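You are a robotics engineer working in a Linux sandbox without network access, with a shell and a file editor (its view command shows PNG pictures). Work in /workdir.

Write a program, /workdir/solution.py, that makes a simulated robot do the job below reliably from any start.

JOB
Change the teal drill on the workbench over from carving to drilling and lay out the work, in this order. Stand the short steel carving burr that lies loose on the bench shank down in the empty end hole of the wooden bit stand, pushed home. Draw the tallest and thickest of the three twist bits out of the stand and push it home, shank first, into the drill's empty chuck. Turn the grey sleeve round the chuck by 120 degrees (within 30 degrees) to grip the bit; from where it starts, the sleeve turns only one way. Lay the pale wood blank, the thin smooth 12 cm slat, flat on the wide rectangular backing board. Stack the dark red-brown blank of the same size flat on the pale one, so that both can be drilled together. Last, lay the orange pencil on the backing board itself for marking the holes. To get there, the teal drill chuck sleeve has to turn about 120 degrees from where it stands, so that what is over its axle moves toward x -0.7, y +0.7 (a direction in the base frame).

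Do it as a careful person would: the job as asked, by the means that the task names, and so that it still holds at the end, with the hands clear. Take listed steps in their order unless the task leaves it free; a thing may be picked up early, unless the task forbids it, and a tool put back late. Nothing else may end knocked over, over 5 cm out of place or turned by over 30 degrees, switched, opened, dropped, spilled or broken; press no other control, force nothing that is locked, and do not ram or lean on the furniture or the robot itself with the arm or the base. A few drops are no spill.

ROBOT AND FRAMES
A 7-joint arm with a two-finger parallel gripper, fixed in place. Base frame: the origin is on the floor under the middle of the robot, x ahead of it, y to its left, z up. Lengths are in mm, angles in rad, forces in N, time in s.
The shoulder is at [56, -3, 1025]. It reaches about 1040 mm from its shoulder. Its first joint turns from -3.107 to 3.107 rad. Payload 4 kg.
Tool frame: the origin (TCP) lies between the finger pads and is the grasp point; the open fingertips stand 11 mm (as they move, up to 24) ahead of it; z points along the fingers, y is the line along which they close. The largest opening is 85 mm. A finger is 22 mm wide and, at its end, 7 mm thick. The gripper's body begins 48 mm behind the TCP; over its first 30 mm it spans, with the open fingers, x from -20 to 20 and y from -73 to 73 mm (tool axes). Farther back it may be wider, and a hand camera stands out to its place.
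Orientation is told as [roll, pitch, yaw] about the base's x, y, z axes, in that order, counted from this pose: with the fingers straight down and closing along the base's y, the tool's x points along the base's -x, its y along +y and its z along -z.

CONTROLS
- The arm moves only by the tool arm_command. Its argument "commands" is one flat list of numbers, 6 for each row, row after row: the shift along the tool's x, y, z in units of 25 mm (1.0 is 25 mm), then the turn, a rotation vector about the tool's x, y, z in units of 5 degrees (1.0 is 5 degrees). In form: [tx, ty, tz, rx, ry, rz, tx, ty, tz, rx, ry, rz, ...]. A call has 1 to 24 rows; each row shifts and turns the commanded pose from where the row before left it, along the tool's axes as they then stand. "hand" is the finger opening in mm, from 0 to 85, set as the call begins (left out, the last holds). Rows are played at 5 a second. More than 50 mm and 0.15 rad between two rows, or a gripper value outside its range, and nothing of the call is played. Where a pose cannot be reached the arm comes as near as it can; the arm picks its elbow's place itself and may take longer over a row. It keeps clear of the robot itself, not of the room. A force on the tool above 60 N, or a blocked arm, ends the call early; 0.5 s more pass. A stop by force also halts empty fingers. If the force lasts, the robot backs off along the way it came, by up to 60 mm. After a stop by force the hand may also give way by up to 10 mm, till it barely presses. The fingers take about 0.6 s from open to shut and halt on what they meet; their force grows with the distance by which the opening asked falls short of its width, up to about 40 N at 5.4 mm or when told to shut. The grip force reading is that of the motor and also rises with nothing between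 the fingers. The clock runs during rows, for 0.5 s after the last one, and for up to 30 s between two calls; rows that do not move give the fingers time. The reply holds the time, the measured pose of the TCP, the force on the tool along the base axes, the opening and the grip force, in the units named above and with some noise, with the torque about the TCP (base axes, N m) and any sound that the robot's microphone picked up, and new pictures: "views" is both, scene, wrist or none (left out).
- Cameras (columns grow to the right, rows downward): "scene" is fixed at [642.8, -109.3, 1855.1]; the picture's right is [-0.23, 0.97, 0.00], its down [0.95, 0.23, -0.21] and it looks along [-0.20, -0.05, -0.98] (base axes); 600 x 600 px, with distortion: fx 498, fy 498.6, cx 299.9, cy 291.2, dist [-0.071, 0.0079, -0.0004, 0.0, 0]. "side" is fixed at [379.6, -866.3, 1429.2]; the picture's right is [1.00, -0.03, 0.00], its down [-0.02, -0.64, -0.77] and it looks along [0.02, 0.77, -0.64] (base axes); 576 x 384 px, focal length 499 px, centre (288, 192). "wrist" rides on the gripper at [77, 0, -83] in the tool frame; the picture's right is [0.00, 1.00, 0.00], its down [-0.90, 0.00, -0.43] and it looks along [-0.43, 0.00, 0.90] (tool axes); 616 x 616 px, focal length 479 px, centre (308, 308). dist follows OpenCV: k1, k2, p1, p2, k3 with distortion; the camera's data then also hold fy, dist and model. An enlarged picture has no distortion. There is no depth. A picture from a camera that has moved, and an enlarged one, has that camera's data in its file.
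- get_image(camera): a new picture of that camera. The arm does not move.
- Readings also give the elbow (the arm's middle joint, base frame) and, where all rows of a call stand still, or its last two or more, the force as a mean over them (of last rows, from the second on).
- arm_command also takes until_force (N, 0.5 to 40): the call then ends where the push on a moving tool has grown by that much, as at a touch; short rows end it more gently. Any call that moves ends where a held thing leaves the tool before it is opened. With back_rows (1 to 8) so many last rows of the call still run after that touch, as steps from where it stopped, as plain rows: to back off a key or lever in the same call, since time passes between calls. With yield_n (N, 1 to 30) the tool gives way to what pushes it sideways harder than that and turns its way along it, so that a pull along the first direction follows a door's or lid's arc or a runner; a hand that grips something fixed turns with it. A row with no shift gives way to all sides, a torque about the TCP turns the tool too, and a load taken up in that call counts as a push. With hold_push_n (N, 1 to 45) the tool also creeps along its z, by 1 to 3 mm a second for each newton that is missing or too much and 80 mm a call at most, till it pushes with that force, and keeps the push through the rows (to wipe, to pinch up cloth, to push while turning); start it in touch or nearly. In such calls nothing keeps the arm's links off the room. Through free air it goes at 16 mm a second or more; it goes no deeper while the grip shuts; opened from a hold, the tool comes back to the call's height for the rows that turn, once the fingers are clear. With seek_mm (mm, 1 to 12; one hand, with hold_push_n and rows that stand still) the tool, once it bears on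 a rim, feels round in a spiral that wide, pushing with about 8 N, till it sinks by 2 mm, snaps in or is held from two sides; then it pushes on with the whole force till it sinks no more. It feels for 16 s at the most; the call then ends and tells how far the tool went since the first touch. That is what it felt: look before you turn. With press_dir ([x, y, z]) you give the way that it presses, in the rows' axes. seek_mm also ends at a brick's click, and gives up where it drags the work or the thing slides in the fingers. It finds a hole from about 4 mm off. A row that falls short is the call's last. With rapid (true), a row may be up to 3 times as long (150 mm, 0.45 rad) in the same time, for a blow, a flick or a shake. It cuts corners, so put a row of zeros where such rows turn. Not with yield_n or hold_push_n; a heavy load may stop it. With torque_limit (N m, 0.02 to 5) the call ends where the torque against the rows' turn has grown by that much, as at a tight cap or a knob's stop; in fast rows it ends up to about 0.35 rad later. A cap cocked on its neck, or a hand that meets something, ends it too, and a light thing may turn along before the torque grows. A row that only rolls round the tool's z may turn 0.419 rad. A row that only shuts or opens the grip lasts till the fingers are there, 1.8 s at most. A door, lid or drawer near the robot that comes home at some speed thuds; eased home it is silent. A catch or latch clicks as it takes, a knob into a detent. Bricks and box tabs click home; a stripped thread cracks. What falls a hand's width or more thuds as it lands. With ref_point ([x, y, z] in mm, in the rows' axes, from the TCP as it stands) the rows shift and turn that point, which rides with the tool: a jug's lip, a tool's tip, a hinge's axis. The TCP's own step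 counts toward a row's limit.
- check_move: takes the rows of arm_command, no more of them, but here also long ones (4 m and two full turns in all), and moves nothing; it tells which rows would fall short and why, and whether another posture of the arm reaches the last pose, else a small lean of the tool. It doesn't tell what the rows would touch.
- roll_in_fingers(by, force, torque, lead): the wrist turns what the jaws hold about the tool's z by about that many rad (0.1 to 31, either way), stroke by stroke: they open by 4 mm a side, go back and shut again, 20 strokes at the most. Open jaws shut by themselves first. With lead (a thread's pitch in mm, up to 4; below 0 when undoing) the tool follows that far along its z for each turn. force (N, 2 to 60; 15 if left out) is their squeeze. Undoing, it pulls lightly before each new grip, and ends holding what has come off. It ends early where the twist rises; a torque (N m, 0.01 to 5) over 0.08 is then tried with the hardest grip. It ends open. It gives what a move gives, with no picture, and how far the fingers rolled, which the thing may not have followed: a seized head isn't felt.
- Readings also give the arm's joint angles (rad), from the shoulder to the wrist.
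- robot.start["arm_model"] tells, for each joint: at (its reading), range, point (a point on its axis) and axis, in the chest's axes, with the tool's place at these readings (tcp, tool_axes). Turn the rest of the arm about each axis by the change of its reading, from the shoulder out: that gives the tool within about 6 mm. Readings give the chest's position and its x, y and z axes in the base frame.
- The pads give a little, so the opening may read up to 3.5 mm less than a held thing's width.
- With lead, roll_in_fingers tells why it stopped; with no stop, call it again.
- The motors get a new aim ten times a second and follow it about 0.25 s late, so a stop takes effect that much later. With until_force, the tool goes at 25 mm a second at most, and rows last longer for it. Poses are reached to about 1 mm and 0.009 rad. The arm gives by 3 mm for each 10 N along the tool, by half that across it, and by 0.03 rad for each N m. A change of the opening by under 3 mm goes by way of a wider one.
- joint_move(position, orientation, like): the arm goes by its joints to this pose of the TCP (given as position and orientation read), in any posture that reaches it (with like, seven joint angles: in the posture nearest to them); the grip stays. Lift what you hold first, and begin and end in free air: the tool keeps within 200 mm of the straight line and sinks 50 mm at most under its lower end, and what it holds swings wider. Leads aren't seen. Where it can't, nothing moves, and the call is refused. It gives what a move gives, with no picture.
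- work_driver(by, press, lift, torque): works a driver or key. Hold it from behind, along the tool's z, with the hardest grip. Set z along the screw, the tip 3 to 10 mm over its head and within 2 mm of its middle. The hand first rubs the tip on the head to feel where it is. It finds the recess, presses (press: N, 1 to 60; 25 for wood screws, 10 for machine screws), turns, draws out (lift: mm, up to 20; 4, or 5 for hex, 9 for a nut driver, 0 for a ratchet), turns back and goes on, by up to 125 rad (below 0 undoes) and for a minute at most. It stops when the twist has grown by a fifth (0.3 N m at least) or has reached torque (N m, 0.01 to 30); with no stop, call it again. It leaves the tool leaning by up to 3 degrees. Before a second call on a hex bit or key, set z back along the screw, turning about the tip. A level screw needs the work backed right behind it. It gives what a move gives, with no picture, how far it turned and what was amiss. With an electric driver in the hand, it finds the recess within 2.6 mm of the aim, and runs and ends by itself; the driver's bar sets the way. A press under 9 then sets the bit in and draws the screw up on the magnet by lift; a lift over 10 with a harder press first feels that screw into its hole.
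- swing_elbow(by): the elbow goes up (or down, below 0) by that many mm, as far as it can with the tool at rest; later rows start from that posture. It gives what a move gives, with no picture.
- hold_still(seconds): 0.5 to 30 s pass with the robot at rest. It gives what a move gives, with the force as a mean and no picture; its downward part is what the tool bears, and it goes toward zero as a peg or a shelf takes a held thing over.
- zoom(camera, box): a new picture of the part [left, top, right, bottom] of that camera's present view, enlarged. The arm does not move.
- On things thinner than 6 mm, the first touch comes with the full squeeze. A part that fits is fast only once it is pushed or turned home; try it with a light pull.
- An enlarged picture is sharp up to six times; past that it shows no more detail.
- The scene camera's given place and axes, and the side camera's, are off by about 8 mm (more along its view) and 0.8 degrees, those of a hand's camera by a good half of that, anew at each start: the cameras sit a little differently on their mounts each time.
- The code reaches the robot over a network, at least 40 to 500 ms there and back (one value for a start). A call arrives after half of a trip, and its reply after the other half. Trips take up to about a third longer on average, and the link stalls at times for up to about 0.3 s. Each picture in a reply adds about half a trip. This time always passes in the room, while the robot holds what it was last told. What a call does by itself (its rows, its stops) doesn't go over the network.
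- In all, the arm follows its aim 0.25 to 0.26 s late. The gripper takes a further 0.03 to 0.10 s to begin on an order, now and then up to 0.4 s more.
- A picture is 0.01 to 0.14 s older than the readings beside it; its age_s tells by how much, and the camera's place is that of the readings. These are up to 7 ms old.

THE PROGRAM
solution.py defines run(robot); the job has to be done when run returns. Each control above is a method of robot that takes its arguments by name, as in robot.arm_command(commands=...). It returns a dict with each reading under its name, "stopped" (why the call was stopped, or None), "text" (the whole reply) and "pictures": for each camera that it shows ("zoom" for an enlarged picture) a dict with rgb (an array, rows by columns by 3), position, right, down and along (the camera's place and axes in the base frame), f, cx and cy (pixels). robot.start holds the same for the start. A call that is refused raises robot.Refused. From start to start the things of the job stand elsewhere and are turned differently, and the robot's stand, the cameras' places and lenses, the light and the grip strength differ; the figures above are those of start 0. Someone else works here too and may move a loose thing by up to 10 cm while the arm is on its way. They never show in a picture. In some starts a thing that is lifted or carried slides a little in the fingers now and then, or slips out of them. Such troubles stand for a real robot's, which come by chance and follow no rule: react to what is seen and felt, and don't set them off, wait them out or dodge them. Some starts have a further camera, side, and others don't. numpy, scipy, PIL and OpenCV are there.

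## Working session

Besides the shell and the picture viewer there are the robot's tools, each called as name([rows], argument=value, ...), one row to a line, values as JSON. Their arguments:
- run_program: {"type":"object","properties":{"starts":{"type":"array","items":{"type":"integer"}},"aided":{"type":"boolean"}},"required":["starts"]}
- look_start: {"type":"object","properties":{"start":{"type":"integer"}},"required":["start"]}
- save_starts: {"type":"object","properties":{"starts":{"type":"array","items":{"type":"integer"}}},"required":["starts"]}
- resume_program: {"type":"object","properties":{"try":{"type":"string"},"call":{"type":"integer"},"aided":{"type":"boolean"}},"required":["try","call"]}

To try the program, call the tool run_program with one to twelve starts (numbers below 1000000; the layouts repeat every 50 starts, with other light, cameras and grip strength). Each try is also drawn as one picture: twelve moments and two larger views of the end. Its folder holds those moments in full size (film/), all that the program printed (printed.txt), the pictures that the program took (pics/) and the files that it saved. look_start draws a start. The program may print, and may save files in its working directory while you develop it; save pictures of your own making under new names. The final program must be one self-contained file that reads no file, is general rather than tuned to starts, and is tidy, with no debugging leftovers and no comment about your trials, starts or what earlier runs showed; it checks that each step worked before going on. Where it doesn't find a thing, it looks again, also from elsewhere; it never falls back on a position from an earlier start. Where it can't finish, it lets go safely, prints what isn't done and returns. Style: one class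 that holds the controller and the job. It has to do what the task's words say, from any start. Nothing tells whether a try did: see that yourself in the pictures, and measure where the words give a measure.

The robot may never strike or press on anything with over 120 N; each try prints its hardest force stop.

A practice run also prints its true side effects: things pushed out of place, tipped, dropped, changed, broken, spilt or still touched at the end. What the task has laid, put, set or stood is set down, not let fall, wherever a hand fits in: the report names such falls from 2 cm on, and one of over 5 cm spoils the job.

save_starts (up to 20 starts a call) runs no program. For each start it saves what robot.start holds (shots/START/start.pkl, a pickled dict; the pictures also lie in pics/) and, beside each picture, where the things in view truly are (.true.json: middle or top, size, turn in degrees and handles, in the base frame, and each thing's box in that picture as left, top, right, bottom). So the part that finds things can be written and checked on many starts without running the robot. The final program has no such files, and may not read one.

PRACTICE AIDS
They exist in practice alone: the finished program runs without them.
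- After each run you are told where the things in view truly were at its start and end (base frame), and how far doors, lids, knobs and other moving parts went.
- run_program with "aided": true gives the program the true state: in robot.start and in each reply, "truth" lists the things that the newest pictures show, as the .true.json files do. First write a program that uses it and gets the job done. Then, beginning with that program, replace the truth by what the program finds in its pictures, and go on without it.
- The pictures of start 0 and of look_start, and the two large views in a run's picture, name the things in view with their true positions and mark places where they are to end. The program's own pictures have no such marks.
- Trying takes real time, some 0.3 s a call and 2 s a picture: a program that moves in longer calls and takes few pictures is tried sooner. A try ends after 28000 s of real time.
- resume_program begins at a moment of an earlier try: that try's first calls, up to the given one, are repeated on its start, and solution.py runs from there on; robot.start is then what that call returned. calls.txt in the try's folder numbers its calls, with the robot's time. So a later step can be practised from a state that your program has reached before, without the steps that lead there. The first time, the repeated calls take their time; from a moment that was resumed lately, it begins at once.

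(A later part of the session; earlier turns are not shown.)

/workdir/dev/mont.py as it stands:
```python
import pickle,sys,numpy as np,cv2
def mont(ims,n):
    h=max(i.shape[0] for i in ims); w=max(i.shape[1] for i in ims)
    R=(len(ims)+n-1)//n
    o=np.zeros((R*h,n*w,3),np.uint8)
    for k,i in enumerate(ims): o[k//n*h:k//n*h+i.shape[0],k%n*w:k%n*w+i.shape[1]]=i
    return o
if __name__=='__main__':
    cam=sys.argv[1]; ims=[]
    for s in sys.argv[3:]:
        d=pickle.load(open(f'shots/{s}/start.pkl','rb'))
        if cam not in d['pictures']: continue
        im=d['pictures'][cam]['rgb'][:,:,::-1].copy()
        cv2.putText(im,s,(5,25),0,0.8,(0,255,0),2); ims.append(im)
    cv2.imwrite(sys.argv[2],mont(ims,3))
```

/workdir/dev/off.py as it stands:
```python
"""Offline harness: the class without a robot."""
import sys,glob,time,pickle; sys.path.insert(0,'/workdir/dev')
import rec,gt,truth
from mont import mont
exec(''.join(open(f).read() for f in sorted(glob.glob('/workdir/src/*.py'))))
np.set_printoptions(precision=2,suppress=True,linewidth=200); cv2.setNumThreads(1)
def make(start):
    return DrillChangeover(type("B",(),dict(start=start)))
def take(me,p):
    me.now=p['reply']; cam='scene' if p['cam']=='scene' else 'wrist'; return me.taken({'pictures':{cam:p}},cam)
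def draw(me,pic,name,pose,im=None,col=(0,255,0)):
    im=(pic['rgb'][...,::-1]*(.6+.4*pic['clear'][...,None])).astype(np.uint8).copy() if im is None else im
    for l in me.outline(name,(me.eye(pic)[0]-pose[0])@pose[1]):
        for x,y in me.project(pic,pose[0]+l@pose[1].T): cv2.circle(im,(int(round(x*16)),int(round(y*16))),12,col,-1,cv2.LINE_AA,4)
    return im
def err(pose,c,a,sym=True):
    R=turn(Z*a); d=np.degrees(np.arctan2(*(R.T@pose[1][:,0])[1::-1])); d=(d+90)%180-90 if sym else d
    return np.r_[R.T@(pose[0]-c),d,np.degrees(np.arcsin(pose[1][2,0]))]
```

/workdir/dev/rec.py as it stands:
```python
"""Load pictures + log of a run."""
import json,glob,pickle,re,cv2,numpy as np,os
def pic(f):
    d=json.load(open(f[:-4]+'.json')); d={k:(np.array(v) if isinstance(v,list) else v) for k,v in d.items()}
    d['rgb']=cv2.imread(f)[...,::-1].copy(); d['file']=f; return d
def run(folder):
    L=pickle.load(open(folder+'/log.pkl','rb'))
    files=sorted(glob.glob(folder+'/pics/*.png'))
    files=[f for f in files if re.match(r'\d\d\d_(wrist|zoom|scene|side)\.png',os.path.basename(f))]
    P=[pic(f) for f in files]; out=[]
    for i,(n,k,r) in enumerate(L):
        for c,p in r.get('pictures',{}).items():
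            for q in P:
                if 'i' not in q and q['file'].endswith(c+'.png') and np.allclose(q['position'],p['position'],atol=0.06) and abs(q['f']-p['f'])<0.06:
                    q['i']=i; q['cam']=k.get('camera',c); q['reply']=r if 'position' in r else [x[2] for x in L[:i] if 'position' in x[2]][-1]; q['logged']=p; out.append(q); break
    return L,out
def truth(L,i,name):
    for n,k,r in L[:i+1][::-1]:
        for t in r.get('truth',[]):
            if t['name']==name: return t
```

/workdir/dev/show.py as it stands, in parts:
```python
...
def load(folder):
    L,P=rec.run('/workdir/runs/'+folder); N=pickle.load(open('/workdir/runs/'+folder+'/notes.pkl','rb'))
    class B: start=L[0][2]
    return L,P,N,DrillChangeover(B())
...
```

```bash
cd /workdir; cat src/30_handling.py
```

```text
    # ------------------------------------------------------------------ handling

    def grasp(self, name, side, pitch, x, skew=0):
        """The hand's pose in a lying thing's frame, with the fingertips down at its underside."""
        pitch = pitch * DEG
        R = turn(Z * skew * DEG) @ frame(side * X * np.sin(pitch) - Z * np.cos(pitch), side * X)
        low = -self.height(name) + self.PAD * abs(np.sin(pitch)) + 1.5 * (name in self.SLABS)
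        return X * x + Z * low - R[:, 2] * self.tip(self.SIZES[name][1]), R

    def shove(self, name):
        """Move a thing aside with the shut fingers, toward where there is more room.

        One that stands on its edge is tipped over. One that lies is drawn along by its top, and
        aslant, so that it slides and does not roll.
        """
        pose, (_, width, height) = self.things.pop(name), self.SIZES[name]
        standing, plans = height > 2 * width, []
        lengthwise, sideways = level(pose[1].T[:2])
        # Where the fingers begin, sideways and up, and their stroke, sideways and lengthwise.
        ways = [(-25, height - 8, 36, 0)] if standing else product((0, 3, 6, 9), [height + 8], [30], (60, -60))
        for side, pitch, way, (aside, up, across, ahead) in product((1, -1), (0, 30), (sideways, -sideways), ways):
            p, R = compose(pose, self.grasp(name, side, pitch, 0, 0 if standing else 90))
            start, stroke = p + way * aside + Z * up, way * across + lengthwise * ahead
            after = compose((pose[0] + stroke, pose[1]), self.grasp(name, side, pitch, 0))
            clash = self.clash(start - Z * 8, R, 0) + self.clash(*after, max(width, height) + 14)
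            plans.append((pitch + abs(aside) + clash, [(start + Z * 35, R), (start, R)], stroke))
        poses, stroke = self.easiest(plans)
        self.approach(poses)
        self.grip(0)
        self.approach(poses[1:])
        if standing:
            self.feel(stroke, 12.0, step=4)
        elif self.feel(-Z * 15, 3.0):
            self.shift(np.zeros(3), rest=5, hold_push_n=4.0)
            self.shift(stroke, step=3, hold_push_n=4.0)
        self.shift(Z * 35)

    def take(self, name, uses):
        """Pick a lying thing up so that it can be used; uses(seat) gives the plans for that."""
        (self.measure if self.setbacks else self.find)(name)
        pose, width = self.things.pop(name), self.SIZES[name][1]
        up = pose[1][:, 2]
        sides, pitches, places, skews = self.GRIPS[name]
        plans = []
        for side, pitch, x in product(sides, pitches, places):
            seat = inverse(self.grasp(name, side, pitch, x))
            penalty = pitches.index(pitch) + abs(x - places[0]) / 15 + self.cheapest(uses(seat))[1]
            for skew, play in product(skews, (14, 6)):
                opening = (width + 2 * self.PAD * abs(np.sin(skew * DEG))) / np.cos(skew * DEG) + play
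                grasp = self.grasp(name, side, pitch, x, skew)
                p, R = compose(pose, grasp)
                plans.append((penalty + abs(skew) / 3 - play / 4 + self.clash(p, R, opening),
                              [(p + up * 45, R), (p, R)], grasp, seat, opening, skew))
        self.things[name] = pose
        poses, grasp, seat, opening, skew = self.easiest(plans)
        self.approach(poses)
        self.grip(opening)
        p, R = compose(self.watch(name), grasp)
        if not self.move(p + up * 4, R, step=5, until_force=4.0):
            self.balked.append((p, R))
            self.shift(up * 35)
            if self.setbacks:
                self.shove(name)
            raise RuntimeError(f"the fingers met something beside the {name}")
        p, R = compose(self.watch(name), grasp)
        for squaring in (True, False) if skew else (False,):
            self.settle(p + up * 4, R, within=1.0)
            if name in self.SLABS:
                self.move(p, until_force=3.0)
            else:
                self.feel(-up * 8, 2.5)
            if squaring:    # a first grip only turns the thing square to the jaws
                self.grip(0)
                self.grip(width + 14)
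        self.haven = self.aim
        self.close_on(name, seat)
        self.shift(Z * 50, step=12)

    def close_on(self, name, seat):
        width = self.SIZES[name][1]
        if not 0.7 * width < self.grip(0) < 1.15 * width + 1:
            self.things.pop(name, None)
            raise RuntimeError(f"the fingers missed the {name}")
        self.hold(name, seat)

    def release(self):
        """Open the fingers a little, and return the thing's pose."""
        name, pose = self.held, compose(self.hand, self.seat)
        self.hold(None)
        self.grip(min(85, self.now["width"] + 12))
        return pose

    def set_down(self, p, R):
        """Lower what is held to this pose of the hand till it rests. Tells whether it does."""
        return not self.move(p + Z * 4, R, step=5, until_force=3.0) or self.feel(-Z * 12, 3.0)

    def let_go(self):
        """Put down what is held, if anything, and take the hand up clear of the work."""
        if self.held:
            p, R = self.haven
            self.approach([(p + Z * 40, R), (p, R)])
            self.set_down(p, R)
            self.release()
        elif self.now["gripper_force"] > 5:
            self.grip(min(85, self.now["width"] + 12))
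        self.rise()

    def alignments(self, name, seat, mouth, way, depths):
        """Plans for the hand with a rod's shank end at these depths in a hole, for each roll of the rod."""
        plans = []
        for roll in range(0, 360, 10):
            axes = turn(way * roll * DEG) @ frame(-way, X + Y + Z)[:, [2, 0, 1]]
            p, R = compose((mouth - way * self.SIZES[name][0] / 2, axes), inverse(seat))
            poses = [(p + way * depth, R) for depth in depths]
            plans.append((self.clash(*poses[-1], 20) + 3 * abs(R[2, 1]), poses))
        return plans

    def insert(self, mouth, way, depth, enough):
        """Bring the held rod's shank into a hole, feeling round for it. Returns whether it touched the floor."""
        depths = (-22, 0, depth)
        self.approach(*self.easiest(self.alignments(self.held, self.seat, mouth, way, depths)))
        self.watch_load()
        poses, = self.easiest(self.alignments(self.held, self.seat, mouth, way, depths))
        self.approach(poses)
        p, R = poses[1]
        side = R[:, 1]
        back = 10.0
        for a, b in self.POKES:
            start = p + np.cross(way, side) * a + side * b
            self.settle(start - way * back, R)
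            touched = self.feel(way * (back + depth), 2.5, step=1.0)
            sunk = (self.p - p) @ way
            for _ in range(6):
                if not touched or sunk < 7:
                    break
                self.shift(way * 0.5, rest=3)
                self.shift(np.clip(0.4 * (self.force - way * (self.force @ way)), -1, 1) - way * 1.5)
                touched = self.feel(way * (depth - sunk + 1), 4.0, step=0.5)
                before, sunk = sunk, (self.p - p) @ way
                if sunk >= enough and sunk < before + 1.5:
                    break
            if sunk >= enough:
                return touched
            back = max(4.0 - sunk, 3.0)
            self.shift(-way * (sunk + back), step=5)
        raise RuntimeError(f"the {self.held} does not go into its hole")

    def layings(self, name, seat, spots):
        """Plans for the hand to lay a thing at one of these (penalty, pose) spots."""
        plans = []
        for penalty, spot in spots:
            for flip in (0, np.pi):
                p, R = compose((spot[0], spot[1] @ turn(Z * flip)), inverse(seat))
                plans.append((penalty + self.clash(p, R, self.SIZES[name][1] + 12), [(p + Z * 30, R), (p, R)]))
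        return plans

    def fetch(self, name, spots):
        """Pick a thing up so that it can be laid at one of these (penalty, pose) spots."""
        on_edge = name + " on edge"
        if self.setbacks and on_edge in self.SIZES:
            self.find(name, on_edge)
            if on_edge in self.things:
                self.measure(on_edge)
                self.shove(on_edge)
        self.take(name, lambda seat: self.layings(name, seat, spots))

    def lay(self, spots):
        """Lay the held thing at one of these (penalty, pose) spots, and return where it is then seen."""
        name = self.held
        self.approach(*self.easiest(self.layings(name, self.seat, spots)))
        self.watch_load()
        poses, = self.easiest(self.layings(name, self.seat, spots))
        self.approach(poses)
        if not self.set_down(*poses[1]):
            raise RuntimeError(f"there is nothing under the {name} to lay it on")
        place, axes = self.release()
        self.rise()
        place[2] = self.support(name, place) + self.height(name)
        self.things[name] = place, frame(Z, axes[:, 0])
        return self.find(name)
```

```bash
cd /workdir; cat src/40_job.py
```

```text
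    # ------------------------------------------------------------------- the job

    def survey(self):
        """Look once for every thing, so that the hand can keep clear of them all."""
        for name in ("stand", "drill", "burr", "board", "pale blank", "dark blank", "pencil"):
            with suppress(RuntimeError):
                self.find(name)

    def read_stand(self):
        """Measure the stand: the mouths of its holes, and how far something stands out of each."""
        pictures = self.measure("stand")
        mouths = [along(self.things["stand"], x) for x in self.HOLES]
        stubs = [self.stub(pictures, mouth, Z, 9) for mouth in mouths]
        self.bulk["stand"] = [((x, 0, stub / 2), (6, 6, stub)) for x, stub in zip(self.HOLES, stubs) if stub > 22]
        return mouths, stubs

    def press_burr(self):
        """Grip the burr where it stands in its hole and push it home. Tells whether it was there."""
        (p, R), self.at_hole = self.at_hole, None
        home = False
        for _ in range(3):
            self.grip(18)
            self.approach([(p + Z * 6 + level(R[:, 2]) * 7, R)])
            if self.grip(0) < 4:
                break
            home = self.feel(-Z * 6, 6.0)
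            if home:
                break
        self.grip(18)
        self.shift(Z * 10 - level(R[:, 2]) * 25, step=10)
        return home

    def stand_burr(self):
        if self.at_hole and self.press_burr():
            return
        mouths, stubs = self.read_stand()
        mouth = mouths[0] if stubs[0] < stubs[-1] else mouths[-1]
        if not min(stubs[0], stubs[-1]) < 35 < max(stubs[0], stubs[-1]):
            raise RuntimeError("it is not clear which end hole is empty")
        self.take("burr", lambda seat: self.alignments("burr", seat, mouth, -Z, (-22, 10)))
        self.at_hole = self.easiest(self.alignments("burr", self.seat, mouth, -Z, (-22, 10)))[0][-1]
        self.insert(mouth, -Z, 10, 8)
        for _ in range(3):      # fingertips that bear on the stand would drag it as they open
            self.shift(np.zeros(3), rest=3)
            if self.force[2] > 0.7:
                self.shift(Z)
        self.at_hole = self.aim
        self.release()
        if not self.press_burr():
            raise RuntimeError("the burr is not standing in its hole")

    def out_of_chuck(self):
        """Measure the drill, and see how far a bit stands out of its chuck."""
        pictures = self.measure("drill", self.SLEEVE)
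        drill = self.things["drill"]
        return self.stub(pictures, along(drill, self.CHUCK_MOUTH), drill[1][:, 0], 5)

    def draw_bit(self, mouth, way, out):
        """Grip the bit that stands so far out of a hole near its tip, and draw it out."""
        depth, tilt = self.SIZES["bit"][0] - out, turn(Y * 130 * DEG)
        seat = Z * 17 - tilt[:, 0] * 35, tilt
        poses, = self.easiest(self.alignments("bit", seat, mouth, way, (-20, depth)))
        p, R = poses[-1]
        self.approach([(p + Z * 40, R), (p, R), poses[0]])
        self.grip(26)
        self.approach([(p + Z * 2, R)])
        self.settle(p, within=1.0)
        self.close_on("bit", seat)
        self.move(*poses[0], step=6)

    def chuck_bit(self):
        home, standing = (self.SIZES["bit"][0] - depth for depth in (self.CHUCK_DEPTH, self.HOLE_DEPTH))
        out = self.out_of_chuck()
        if home - 15 < out < home + 4:
            return
        drill = self.things["drill"]
        mouth, way = along(drill, self.CHUCK_MOUTH), -drill[1][:, 0]
        if out > home:
            self.draw_bit(mouth, way, out)
        else:
            mouths, stubs = self.read_stand()
            if self.bit_hole is None:
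                if max(stubs) < max(standing - 4, sorted(stubs)[-2] + 3):
                    raise RuntimeError("it is not clear which bit is the tallest")
                self.bit_hole = mouths[np.argmax(stubs)]
            hole = np.argmin(np.linalg.norm(mouths - self.bit_hole, axis=1))
            if stubs[hole] > standing / 2:
                self.draw_bit(mouths[hole], -Z, standing)
            else:
                self.take("bit", lambda seat: self.alignments("bit", seat, mouth, way, (-22, self.CHUCK_DEPTH)))
        floor = (mouth - way * 30) * [1, 1, 0] + Z * (self.bench + 13)
        self.haven = self.easiest(self.alignments("bit", self.seat, floor, way, (0,)))[0][0]
        if not self.insert(mouth, way, self.CHUCK_DEPTH + 9, self.CHUCK_DEPTH - 5):
            self.shift(-way * (self.CHUCK_DEPTH + 25), step=8)
            raise RuntimeError("the bit missed the chuck")
        self.release()
        self.shift(-self.R[:, 2] * 30, step=10)
        if not home - 15 < self.out_of_chuck() < home + 4:
            raise RuntimeError("the bit is not home in the chuck")

    def turn_sleeve(self):
        if self.setbacks:
            self.measure("drill", self.SLEEVE)
        drill, stroke = self.things["drill"], self.SLEEVE_TURN / 4
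        middle, axis = along(drill, self.SLEEVE), -drill[1][:, 0]

        def hand(pitch, roll):
            R = turn(axis * roll) @ frame(axis * np.sin(pitch) - Z * np.cos(pitch), axis)
            return middle - R[:, 2] * 12, R

        plans = []
        for pitch, roll in product(np.array([30, 45, 55]) * DEG, (0, -stroke / 2)):
            p, R = hand(pitch, roll)
            plans.append((2 * pitch + abs(roll), [(p + Z * 50, R), (p, R), hand(pitch, roll + stroke)], pitch, roll))
        poses, pitch, roll = self.easiest(plans)
        self.approach(poses)
        self.grip(56)
        self.approach([(poses[1][0] + Z * 2, poses[1][1])])
        while self.turned < self.SLEEVE_TURN - 8 * DEG:
            self.settle(*poses[1], within=1.0)
            if abs(self.grip(0) - self.SIZES["drill"][1]) > 4:
                raise RuntimeError("the fingers missed the sleeve")
            before = self.R
            free = self.move(*hand(pitch, roll + min(stroke, self.SLEEVE_TURN - self.turned)),
                             step=1.0, rest=1, torque_limit=0.8)
            self.turned += rotvec(self.R @ before.T) @ axis
            self.grip(54)
            if not free:
                self.balked.append(poses[-1])
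                raise RuntimeError("the sleeve does not turn")
        self.move(*poses[1], step=2)

    def on_board(self, name, pose, margin=3, clear_of=()):
        """Whether a thing in this pose is so far inside the board's edges, and as far from these others."""
        rim = [pose[0] + pose[1] @ (self.SIZES[name] * np.array([x, y, 0]))
               for x in np.linspace(-0.5, 0.5, 7) for y in (-0.5, 0.5)]
        others = [other for other in clear_of if other != name and other in self.things]
        return all(self.on_slab("board", point, margin)
                   and not any(self.on_slab(other, point, -margin) for other in others) for point in rim)

    def lay_on_board(self, name, yaws):
        """Lay a thing on a free part of the board, turned by one of these angles against it."""
        board, blanks, spots = self.find("board"), ("pale blank", "dark blank"), []
        for x, y, yaw in product(range(-100, 101, 20), (0, 20, -20), yaws):
            pose = compose(board, (np.array([x, y, self.height(name)]), turn(Z * yaw * DEG)))
            if self.on_board(name, pose, 15, blanks):
                spots.append((np.linalg.norm(pose[0] - self.shoulder) / 50 + abs(y) / 20 + abs(yaw) / 30, pose))
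        self.fetch(name, spots)
        if not self.on_board(name, self.lay(spots), 3, blanks):
            raise RuntimeError(f"the {name} is not flat on the board")

    def lay_pale(self):
        self.lay_on_board("pale blank", (0,))

    def stack_dark(self):
        def on_top_of(pose):
            return compose(pose, (Z * self.height("dark blank"), np.eye(3)))

        if "pale blank" not in self.things or not self.on_board("pale blank", self.things["pale blank"]):
            self.lay_pale()
        self.fetch("dark blank", [(0, on_top_of(self.things["pale blank"]))])
        spot = on_top_of(self.find("pale blank"))
        if not self.on_board("dark blank", spot):
            raise RuntimeError("the pale blank is no longer on the board")
        place, axes = self.lay([(0, spot)])
        if np.linalg.norm(place - spot[0]) > 6 or abs(axes[:, 0] @ spot[1][:, 1]) > 5 * DEG:
            raise RuntimeError("the dark blank is not square on the pale one")

    def lay_pencil(self):
        self.lay_on_board("pencil", (0, 20, -20, 40, -40))

    def attempt(self, step):
        """Do a step, beginning it afresh after a setback. Tells whether it is done."""
        for self.setbacks in range(self.TRIES):
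            try:
                self.let_go()
                step()
                return True
            except Exception as setback:
                print(f"{step.__name__}: {setback}")
        return False

    def run(self):
        steps = [(self.stand_burr, "stand the burr in the bit stand"),
                 (self.chuck_bit, "push the thick bit into the chuck"),
                 (self.turn_sleeve, "turn the sleeve"),
                 (self.lay_pale, "lay the pale blank on the board"),
                 (self.stack_dark, "stack the dark blank on the pale one"),
                 (self.lay_pencil, "lay the pencil on the board")]
        self.attempt(self.survey)
        while steps and self.attempt(steps[0][0]):
            steps.pop(0)
        self.attempt(self.rise)
        print("Not done: " + "; ".join(words for _, words in steps) if steps else "The job is done.")


def run(robot):
    DrillChangeover(robot).run()
```

```bash
cd /workdir; ls runs | tail -12; grep -nE '^(LOAD|INS|SETB|  fit (burr|shank))' runs/027_start111/diag.txt | head -40; cat dev/show.py; cat dev/diag.py
```

```text
026_start82
026_start83
027_start103
027_start111
027_start117
027_start125
027_start138
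027_start71
027_start78
027_start79
027_start84
027_start88
32:  fit burr 1 (6.0, 2.0, 0.0, 0.0, 0.0, 4.0) 0.55 moved [-1.2  3.4  0. ] [ 0.   0.  -4.9]
33:  fit burr 1 (6.0, 2.0, 0.0, 0.0, 0.0, 4.0) 0.11 moved [0.7 1.8 0. ] [0.  0.  0.3]
34:  fit burr 1 (6.0, 2.0, 0.0, 0.0, 0.0, 4.0) 0.55 moved [-1.2 -0.6  0. ] [ 0.   0.  -4.9]
35:  fit burr 1 (6.0, 2.0, 0.0, 0.0, 0.0, 4.0) 0.25 moved [15.5 -0.9  0. ] [ 0.   0.  -0.1]
36:  fit burr 1 (6.0, 2.0, 0.0, 0.0, 0.0, 4.0) 0.41 moved [-1.4  3.6  0. ] [ 0.   0.  -4.2]
37:  fit burr 1 (6.0, 2.0, 0.0, 0.0, 0.0, 4.0) 0.11 moved [ 0.6 -2.1  0. ] [0.  0.  0.3]
140:  fit burr 1 (6.0, 2.0, 0.0, 0.0, 0.0, 4.0) 0.61 moved [-4.5 -1.5  0. ] [0.  0.  0.3]
141:  fit burr 1 (6.0, 2.0, 0.0, 0.0, 0.0, 4.0) 0.16 moved [3.7 1.3 0. ] [0.  0.  0.8]
142:  fit burr 1 (6.0, 2.0, 0.0, 0.0, 0.0, 4.0) 0.61 moved [-4.5 -5.5  0. ] [0.  0.  0.4]
143:  fit burr 1 (6.0, 2.0, 0.0, 0.0, 0.0, 4.0) 0.15 moved [ 3.8 -0.5  0. ] [0.  0.  0.6]
144:  fit burr 1 (6.0, 2.0, 0.0, 0.0, 0.0, 4.0) 0.61 moved [-4.5  2.5  0. ] [0.  0.  0.3]
145:  fit burr 1 (6.0, 2.0, 0.0, 0.0, 0.0, 4.0) 0.16 moved [ 3.7 -2.7  0. ] [0.  0.  0.7]
153:  fit burr 1 (0.5, 1.5, 1.0, 0.0, 0.0, 1.5) 0.68 moved [-0.  -1.   0.5] [0.  0.  0.6]
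158:  fit burr 1 (0.5, 1.5, 1.0, 0.0, 0.0, 1.5) 0.65 moved [ 0.2 -0.1  1.1] [0. 0. 0.]
170:  fit burr 1 (3.0, 0.5, 0.5, 0.0, 1.0, 0.5) 0.51 moved [ 3.2 -0.5 -0.1] [0.  0.1 0.2]
171:  fit burr 1 (6.0, 0.5, 3.0, 0.0, 7.0, 0.5) 0.61 moved [-3.1 -1.  -6.1] [0.  3.4 0.1]
172:LOAD burr was [-0.9 -0.   0.2] (#83) NOW [-3.6 -1.  -6.1] (#83)
259:SETBACK stand_burr the burr does not go into its hole
328:  fit burr 1 (6.0, 2.0, 0.0, 0.0, 0.0, 4.0) 0.58 moved [-2.7  3.2  0. ] [ 0.   0.  -5.4]
329:  fit burr 1 (6.0, 2.0, 0.0, 0.0, 0.0, 4.0) 0.14 moved [2.5 2.4 0. ] [ 0.   0.  -3.4]
330:  fit burr 1 (6.0, 2.0, 0.0, 0.0, 0.0, 4.0) 0.58 moved [-2.7 -0.8  0. ] [ 0.   0.  -5.4]
331:  fit burr 1 (6.0, 2.0, 0.0, 0.0, 0.0, 4.0) 0.19 moved [-0.5 -1.1  0. ] [ 0.   0.  -3.9]
332:  fit burr 1 (6.0, 2.0, 0.0, 0.0, 0.0, 4.0) 0.42 moved [-2.9  3.5  0. ] [ 0.   0.  -3.8]
333:  fit burr 1 (6.0, 2.0, 0.0, 0.0, 0.0, 4.0) 0.14 moved [ 3.5 -1.7  0. ] [ 0.   0.  -3.4]
359:  fit burr 5 (4.0, 4.0, 8.0, 0.0, 10.0, 2.0) 0.41 moved [ 0.3 -0.7 -0.6] [0.  0.5 0.1]
360:  fit burr 5 (4.0, 4.0, 8.0, 0.0, 10.0, 2.0) 0.20 moved [-0.   0.4  4.7] [ 0.  31.1 -1.2]
361:  fit burr 5 (4.0, 4.0, 8.0, 0.0, 10.0, 2.0) 0.41 moved [14.2 -0.7 -0.7] [0.  0.8 0.3]
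362:  fit burr 4 (1.0, 1.0, 2.2, 0.0, 2.0, 1.0) 0.60 moved [ 0.1 -0.1  0.5] [-0.  -1.   0.5]
371:  fit burr 1 (0.5, 1.5, 1.0, 0.0, 0.0, 1.5) 0.68 moved [-0.  -0.2  0.1] [0.  0.  0.7]
376:  fit burr 1 (0.5, 1.5, 1.0, 0.0, 0.0, 1.5) 0.68 moved [0.4 0.1 0.7] [0.  0.  0.1]
388:  fit burr 1 (3.0, 0.5, 0.5, 0.0, 1.0, 0.5) 0.53 moved [0.7 0.2 0. ] [-0.  -0.6  0.4]
389:  fit burr 1 (6.0, 0.5, 3.0, 0.0, 7.0, 0.5) 0.57 moved [-4.8 -0.6 -5.7] [-0.   3.2  0.2]
390:LOAD burr was [ 0.5 -0.2  0.6] (#261) NOW [ 1.2 -0.   0.6] (#261)
396:INSERTED False calls 11 sunk 10.9
511:  fit shank 1 (0.7, 0.5, 0.5, 0.0, 4.0, 0.5) 0.75 moved [-1.9 -0.2  0.1] [-0.  -0.6  0. ]
512:  fit shank 1 (6.0, 0.5, 4.0, 0.0, 7.0, 0.5) 0.75 moved [-2.4 -0.2 -0.7] [-0.  -0.5  0. ]
513:LOAD bit was [ 0.3  0.6 -0.6] (#350) NOW [-1.6  0.4 -0.5] (#350)
523:INSERTED True calls 14 sunk 36.1
635:LOAD pale blank was [ 2.9 -0.7  0.1] yaw -0.1 tilt 0 (#437) NOW [ 1.2 -0.3 -1.1] yaw -0.3 tilt 0 (#437)
693:LOAD dark blank was [-0.1  0.2  0.6] yaw 0.2 tilt 0 (#469) NOW [-1.1 -0.  -0.7] yaw 0.1 tilt 0 (#469)
"""show.py run name index...: overlay logged fits"""
from off import *
def load(folder):
    L,P=rec.run('/workdir/runs/'+folder); N=pickle.load(open('/workdir/runs/'+folder+'/notes.pkl','rb'))
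    class B: start=L[0][2]
    return L,P,N,DrillChangeover(B())
def pic_at(me,P,i):
    p=[q for q in P if q['i']<=i][-1]; return take(me,p)
if __name__=='__main__':
    ims=[]
    for arg in sys.argv[1:]:
        folder,name,idx=arg.split(':'); L,P,N,me=load(folder); F=[n for n in N if n[2]==name]
        for k in eval('[%s]'%idx):
            _,i,_,pose,spread,sc,q,me.mount,me.bench=F[k]; pic=pic_at(me,P,i)
            im=draw(me,pic,name,pose,col=(0,0,255)); im=draw(me,pic,name,q,im); im=cv2.resize(im,(600,600)); cv2.putText(im,'%s #%d %.2f'%(folder,i,sc),(5,20),0,.6,(0,255,255),2); ims.append(im)
    cv2.imwrite('/tmp/v/o.png',mont(ims,min(3,len(ims))))

import pickle,time,traceback
np.set_printoptions(precision=1,suppress=True,linewidth=200)
OUT=open('diag.txt','w')
def say(*a): print(*a,file=OUT,flush=True)
class Spy:
    def __init__(s,robot): s.robot=robot; s.start=robot.start; s.Refused=robot.Refused; s.log=[('start',{},robot.start)]; s.T={}; s.upd(robot.start)
    def upd(s,r):
        for t in r.get('truth',[]): s.T[t['name']]=dict(t,i=len(s.log)-1)
    def __getattr__(s,name):
        def f(**k):
            try: r=getattr(s.robot,name)(**k)
            except s.Refused as e:
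                say('REFUSED',name,e); raise
            s.log.append((name,k,dict(r,pictures={c:{a:b for a,b in p.items() if a!='rgb'} for c,p in r.get('pictures',{}).items()}))); s.upd(r)
            if 'position' in r:
                o={a:b for a,b in k.items() if a not in('commands','position','orientation','like')}
                snd=[l for l in r['text'].split('\n') if 'sound' in l.lower() or 'heard' in l.lower()]
                say(f"   #{len(s.log)-1} {r['time_s']} {name[:5]} {o or ''} {r['position']} F{r.get('mean force',r['contact_force'])} T{r['wrist_torque']} w{r['width']}/{r['gripper_force']}", (r['stopped'] or '')[:60], snd or '')
            else: say(f"   #{len(s.log)-1} {name} {k}")
            return r
        return f
    def save(s):
        out=[]
        for n,k,r in s.log:
            r=dict(r); r['pictures']={c:{a:b for a,b in p.items() if a!='rgb'} for c,p in r.get('pictures',{}).items()}
            out.append((n,k,r))
        pickle.dump(out,open('log.pkl','wb'))
TN={'burr':'carving burr','bit':'thick drill bit','pale blank':'pale wood blank','dark blank':'dark wood blank','pencil':'orange pencil','board':'backing board','drill':'teal drill chuck sleeve','stand':'fourth stand hole'}
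class Dev(DrillChangeover):
    notes=[]
    def miss(s,name,pose):
        t=s.robot.T.get(TN[name.replace(' on edge','')])
        if t is None: return 'no truth'
        c=np.array(t.get('centre',t.get('top')),float); p=pose[0]
        if name=='drill': p=along(pose,43)
        if name=='stand': p=min((along(pose,x)-Z*26 for x in (-42,42)),key=lambda q:np.linalg.norm(q-c))
        if 'blank' in name: p=p-pose[1][:,2]*9
        d=''
        if 'yaw' in t and name not in('burr','bit','stand'): d=' yaw %.1f tilt %s'%((bearing(pose[1][:,0])/DEG-t['yaw']+45)%90-45,t.get('tilt'))
        return '%s%s (#%d)'%((p-c)@pose[1],d,t['i'])
    def fit(s,pics,name,pose,spread,pivot=0.):
        sc,q=super().fit(pics,name,pose,spread,pivot); say('  fit',name,len(pics),tuple(float('%.2g'%v) for v in spread),'%.2f'%sc,'moved',(q[0]-pose[0])@pose[1],rotvec(pose[1].T@q[1])/DEG)
        s.notes.append(('fit',len(s.robot.log)-1,name,pose,tuple(spread),sc,q,s.mount.copy(),s.bench)); return sc,q
    def search(s,pic,name,*a):
        t=time.process_time(); r=super().search(pic,name,*a); say('  search',name,'scene' if pic['hand'] is None else 'wrist',[(round(float(x),2),np.round(p[0][:2]).tolist()) for x,p in r],'%.0fs'%(time.process_time()-t)); return r
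    def calibrate(s,*a):
        super().calibrate(*a); say('CAL',s.mount,'%.1f'%s.bench)
    def find(s,name,*g):
        say('find',name); p=super().find(name,*g); say('FOUND',name if name in s.things else g,p[0],s.miss(name,p)); return p
    def measure(s,name,x=0):
        r=super().measure(name,x); say('MEASURED',name,s.miss(name,s.things[name])); return r
    def watch(s,name):
        p=super().watch(name); say('WATCH',name,s.miss(name,p)); return p
    def watch_load(s):
        old=s.seat; super().watch_load(); say('LOAD',s.held,'was',s.miss(s.held,compose(s.hand,old)),'' if old is s.seat else 'NOW '+s.miss(s.held,compose(s.hand,s.seat)))
    def stub(s,*a):
        r=super().stub(*a); say('  stub',r); return r
    def insert(s,*a):
        n=len(s.robot.log); r=super().insert(*a); say('INSERTED',r,'calls',len(s.robot.log)-n,'sunk %.1f'%((compose(s.hand,s.seat)[0]+a[1]*s.SIZES[s.held][0]/2-a[0])@a[1])); return r
    def attempt(s,step):
        def wrapped():
            say('STEP',step.__name__,s.setbacks)
            try: step()
            except Exception as e:
                say('SETBACK',step.__name__,e)
                if not isinstance(e,RuntimeError): say(traceback.format_exc())
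                raise
        wrapped.__name__=step.__name__
        return super().attempt(wrapped)
def run(robot):
    if 'wrist' not in robot.start.get('pictures',{}): robot.start['pictures']={**robot.get_image(camera='wrist')['pictures'],**robot.get_image(camera='scene')['pictures']}
    spy=Spy(robot); me=Dev(spy)
    try: me.run()
    finally: spy.save(); pickle.dump(me.notes,open('notes.pkl','wb')); print('calls',len(spy.log),'cpu %.0f'%time.process_time(),'MB',__import__('resource').getrusage(0).ru_maxrss//1024)
```

```bash
cd /workdir/dev; export OMP_NUM_THREADS=1; python3 - <<'E'
import pickle
N=pickle.load(open('/workdir/runs/027_start111/notes.pkl','rb'))
for k,n in enumerate([n for n in N if n[2]=='burr']): print(k,n[1],n[4],round(n[5],2))
E
cat off.py | head -60
```

```text
0 13 (6, 2, 0, 0, 0, 4) 0.55
1 13 (6, 2, 0, 0, 0, 4) 0.11
2 13 (6, 2, 0, 0, 0, 4) 0.55
3 13 (6, 2, 0, 0, 0, 4) 0.25
4 13 (6, 2, 0, 0, 0, 4) 0.41
5 13 (6, 2, 0, 0, 0, 4) 0.11
6 64 (6, 2, 0, 0, 0, 4) 0.61
7 64 (6, 2, 0, 0, 0, 4) 0.16
8 64 (6, 2, 0, 0, 0, 4) 0.61
9 64 (6, 2, 0, 0, 0, 4) 0.15
10 64 (6, 2, 0, 0, 0, 4) 0.61
11 64 (6, 2, 0, 0, 0, 4) 0.16
12 70 (0.5, 1.5, 1, 0, 0, 1.5) 0.68
13 73 (0.5, 1.5, 1, 0, 0, 1.5) 0.65
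14 83 (3, 0.5, 0.5, 0, 1, 0.5) 0.51
15 83 (6, 0.5, 3, 0, 7, 0.5) 0.61
16 218 (6, 2, 0, 0, 0, 4) 0.58
17 218 (6, 2, 0, 0, 0, 4) 0.14
18 218 (6, 2, 0, 0, 0, 4) 0.58
19 218 (6, 2, 0, 0, 0, 4) 0.19
20 218 (6, 2, 0, 0, 0, 4) 0.42
21 218 (6, 2, 0, 0, 0, 4) 0.14
22 241 (np.int64(4), np.int64(4), np.int64(8), np.int64(0), np.int64(10), np.int64(2)) 0.41
23 241 (np.int64(4), np.int64(4), np.int64(8), np.int64(0), np.int64(10), np.int64(2)) 0.2
24 241 (np.int64(4), np.int64(4), np.int64(8), np.int64(0), np.int64(10), np.int64(2)) 0.41
25 241 (np.float64(1.0), np.float64(1.0), np.float64(2.2), np.float64(0.0), np.float64(2.0), np.float64(1.0)) 0.6
26 248 (0.5, 1.5, 1, 0, 0, 1.5) 0.68
27 251 (0.5, 1.5, 1, 0, 0, 1.5) 0.68
28 261 (3, 0.5, 0.5, 0, 1, 0.5) 0.53
29 261 (6, 0.5, 3, 0, 7, 0.5) 0.57
"""Offline harness: the class without a robot."""
import sys,glob,time,pickle; sys.path.insert(0,'/workdir/dev')
import rec,gt,truth
from mont import mont
exec(''.join(open(f).read() for f in sorted(glob.glob('/workdir/src/*.py'))))
np.set_printoptions(precision=2,suppress=True,linewidth=200); cv2.setNumThreads(1)
def make(start):
    return DrillChangeover(type("B",(),dict(start=start)))
def take(me,p):
    me.now=p['reply']; cam='scene' if p['cam']=='scene' else 'wrist'; return me.taken({'pictures':{cam:p}},cam)
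def draw(me,pic,name,pose,im=None,col=(0,255,0)):
    im=(pic['rgb'][...,::-1]*(.6+.4*pic['clear'][...,None])).astype(np.uint8).copy() if im is None else im
    for l in me.outline(name,(me.eye(pic)[0]-pose[0])@pose[1]):
        for x,y in me.project(pic,pose[0]+l@pose[1].T): cv2.circle(im,(int(round(x*16)),int(round(y*16))),12,col,-1,cv2.LINE_AA,4)
    return im
def err(pose,c,a,sym=True):
    R=turn(Z*a); d=np.degrees(np.arctan2(*(R.T@pose[1][:,0])[1::-1])); d=(d+90)%180-90 if sym else d
    return np.r_[R.T@(pose[0]-c),d,np.degrees(np.arcsin(pose[1][2,0]))]
```

```bash
cd /workdir/dev; export OMP_NUM_THREADS=1; mkdir -p /tmp/v; python3 show.py 027_start111:burr:14,15,29; cd ..; for r in runs/02[4-7]*; do grep -HE 'fit (burr|shank) 1 \((3.0|6.0|0.7), 0.5' $r/diag.txt | sed 's/runs\///;s/\/diag.txt: *fit//' ; done | awk '{print $1,$2,$4,$10,$12,$13,$14,$15,$16,$17,$18,$19,$20}' | grep burr | head -120
```

```text
026_start50 burr (3.0, 0.69 [ 1.4 -0. -0.2] [-0. -0.8 -0. ] 
026_start50 burr (6.0, 0.71 [-0.8 -0.1 -3.3] [-0. 2. -0.1]   
026_start53 burr (3.0, 0.60 [ 1. 0.6 -0.1] [-0. -0.3 -0.1]  
026_start53 burr (6.0, 0.64 [-3.5 0.7 -4. ] [-0. 1.4 -0. ] 
026_start69 burr (3.0, 0.65 [ 0.5 0.1 -0.1] [-0. -0.8 0.4]  
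026_start69 burr (6.0, 0.67 [1.7 0.2 1.2] [-0. -1.8 0.4]   
026_start71 burr (3.0, 0.63 [ 2.8 -0.1 -0.4] [-0. -0.5 0.3]  
026_start71 burr (6.0, 0.68 [-1.4 -0.3 -4.5] [0. 2.2 0.1]   
026_start73 burr (3.0, 0.72 [ 1.7 -0.1 -0.2] [ 0. -0.6 0.2] 
026_start73 burr (6.0, 0.75 [-0.1 -0.2 -2.8] [-0. 1.8 -0. ]  
026_start74 burr (3.0, 0.73 [ 2. 0.2 -0.2] [ 0. -1.6 -0. ]
026_start74 burr (6.0, 0.73 [ 1.8 0.2 -0.4] [ 0. -1.5 -0. ]
026_start75 burr (3.0, 0.71 [ 2.1 -0.3 -0.3] [ 0. -0.6 -0.3] 
026_start75 burr (6.0, 0.73 [-0.3 -0.2 -2.5] [ 0. 0.4 -0.3]  
026_start76 burr (3.0, 0.67 [ 0.5 -0.1 -0.1] [ 0. -0.5 0. ]
026_start76 burr (6.0, 0.68 [-1.6 -0.1 -1.8] [-0. 0.2 0.1]   
026_start78 burr (3.0, 0.70 [ 0.8 0.5 -0. ] [ 0. -0.2 0.2]
026_start78 burr (6.0, 0.72 [-1.7 0.5 -2.3] [0. 0.8 0.1]   
026_start79 burr (3.0, 0.66 [ 1.1 0.3 -0. ] [-0. 0.1 0.1] 
026_start79 burr (6.0, 0.66 [ 0.5 0.3 -0.6] [0. 0.6 0.1]  
026_start82 burr (3.0, 0.74 [ 2. 1.2 -0.1] [-0. 0.3 0.1]  
026_start82 burr (6.0, 0.74 [ 1.3 1.2 -0.6] [0. 0.7 0.1]  
026_start83 burr (3.0, 0.71 [-0. 0.4 0. ] [-0. -0. -0.1]  
026_start83 burr (6.0, 0.72 [-0.2 0.4 -0.1] [ 0. -0.2 -0.1]  
027_start103 burr (3.0, 0.56 [ 1. -0. -0.2] [-0. -1.1 -0.1]  
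027_start103 burr (6.0, 0.63 [-4.9 0.2 -4.6] [0. 0.6 0. ]  
027_start111 burr (3.0, 0.51 [ 3.2 -0.5 -0.1] [0. 0.1 0.2]  
027_start111 burr (6.0, 0.61 [-3.1 -1. -6.1] [0. 3.4 0.1]   
027_start111 burr (3.0, 0.53 [0.7 0.2 0. ] [-0. -0.6 0.4]  
027_start111 burr (6.0, 0.57 [-4.8 -0.6 -5.7] [-0. 3.2 0.2]   
027_start117 burr (3.0, 0.71 [ 2.4 -0.3 -0.2] [ 0. 0.1 -0.2] 
027_start117 burr (6.0, 0.74 [-0.4 -0.4 -2.9] [ 0. 1.9 -0.3]  
027_start125 burr (3.0, 0.57 [ 2.1 -0. -0.1] [-0. 0.2 -0.4]  
027_start125 burr (6.0, 0.58 [ 1.5 0. -0.7] [-0. 0.9 -0.3]  
027_start138 burr (3.0, 0.58 [ 1. 0.2 -0.1] [-0. 0.1 0.2]  
027_start138 burr (6.0, 0.59 [1.4 0.3 0.2] [0. 0.3 0.1]   
027_start71 burr (3.0, 0.61 [ 1.9 -0.6 -0.5] [-0. -0.5 0.4]  
027_start71 burr (6.0, 0.66 [-3.3 -0.7 -5. ] [-0. 1.7 0.3]  
027_start78 burr (3.0, 0.69 [ 1.5 0.1 -0.2] [-0. -0.1 -0.1]  
027_start78 burr (6.0, 0.71 [ 0. 0.1 -1.6] [ 0. 0.9 -0.1] 
027_start79 burr (3.0, 0.55 [ 2.1 0.1 -0. ] [ 0. -0.1 0.1]
027_start79 burr (6.0, 0.60 [5.2 0.4 3.1] [ 0. -2.3 0.3]  
027_start84 burr (3.0, 0.51 [ 3.1 0.3 -0.3] [ 0. 0.1 -0.5] 
027_start84 burr (6.0, 0.56 [-1.7 0.5 -4.4] [-0. 2.3 -0.3]   
027_start88 burr (3.0, 0.71 [ 0.5 -0.2 0. ] [-0. 0.8 -0.2] 
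027_start88 burr (6.0, 0.72 [-1. -0.2 -1.3] [ 0. 1.7 -0.2]  
```

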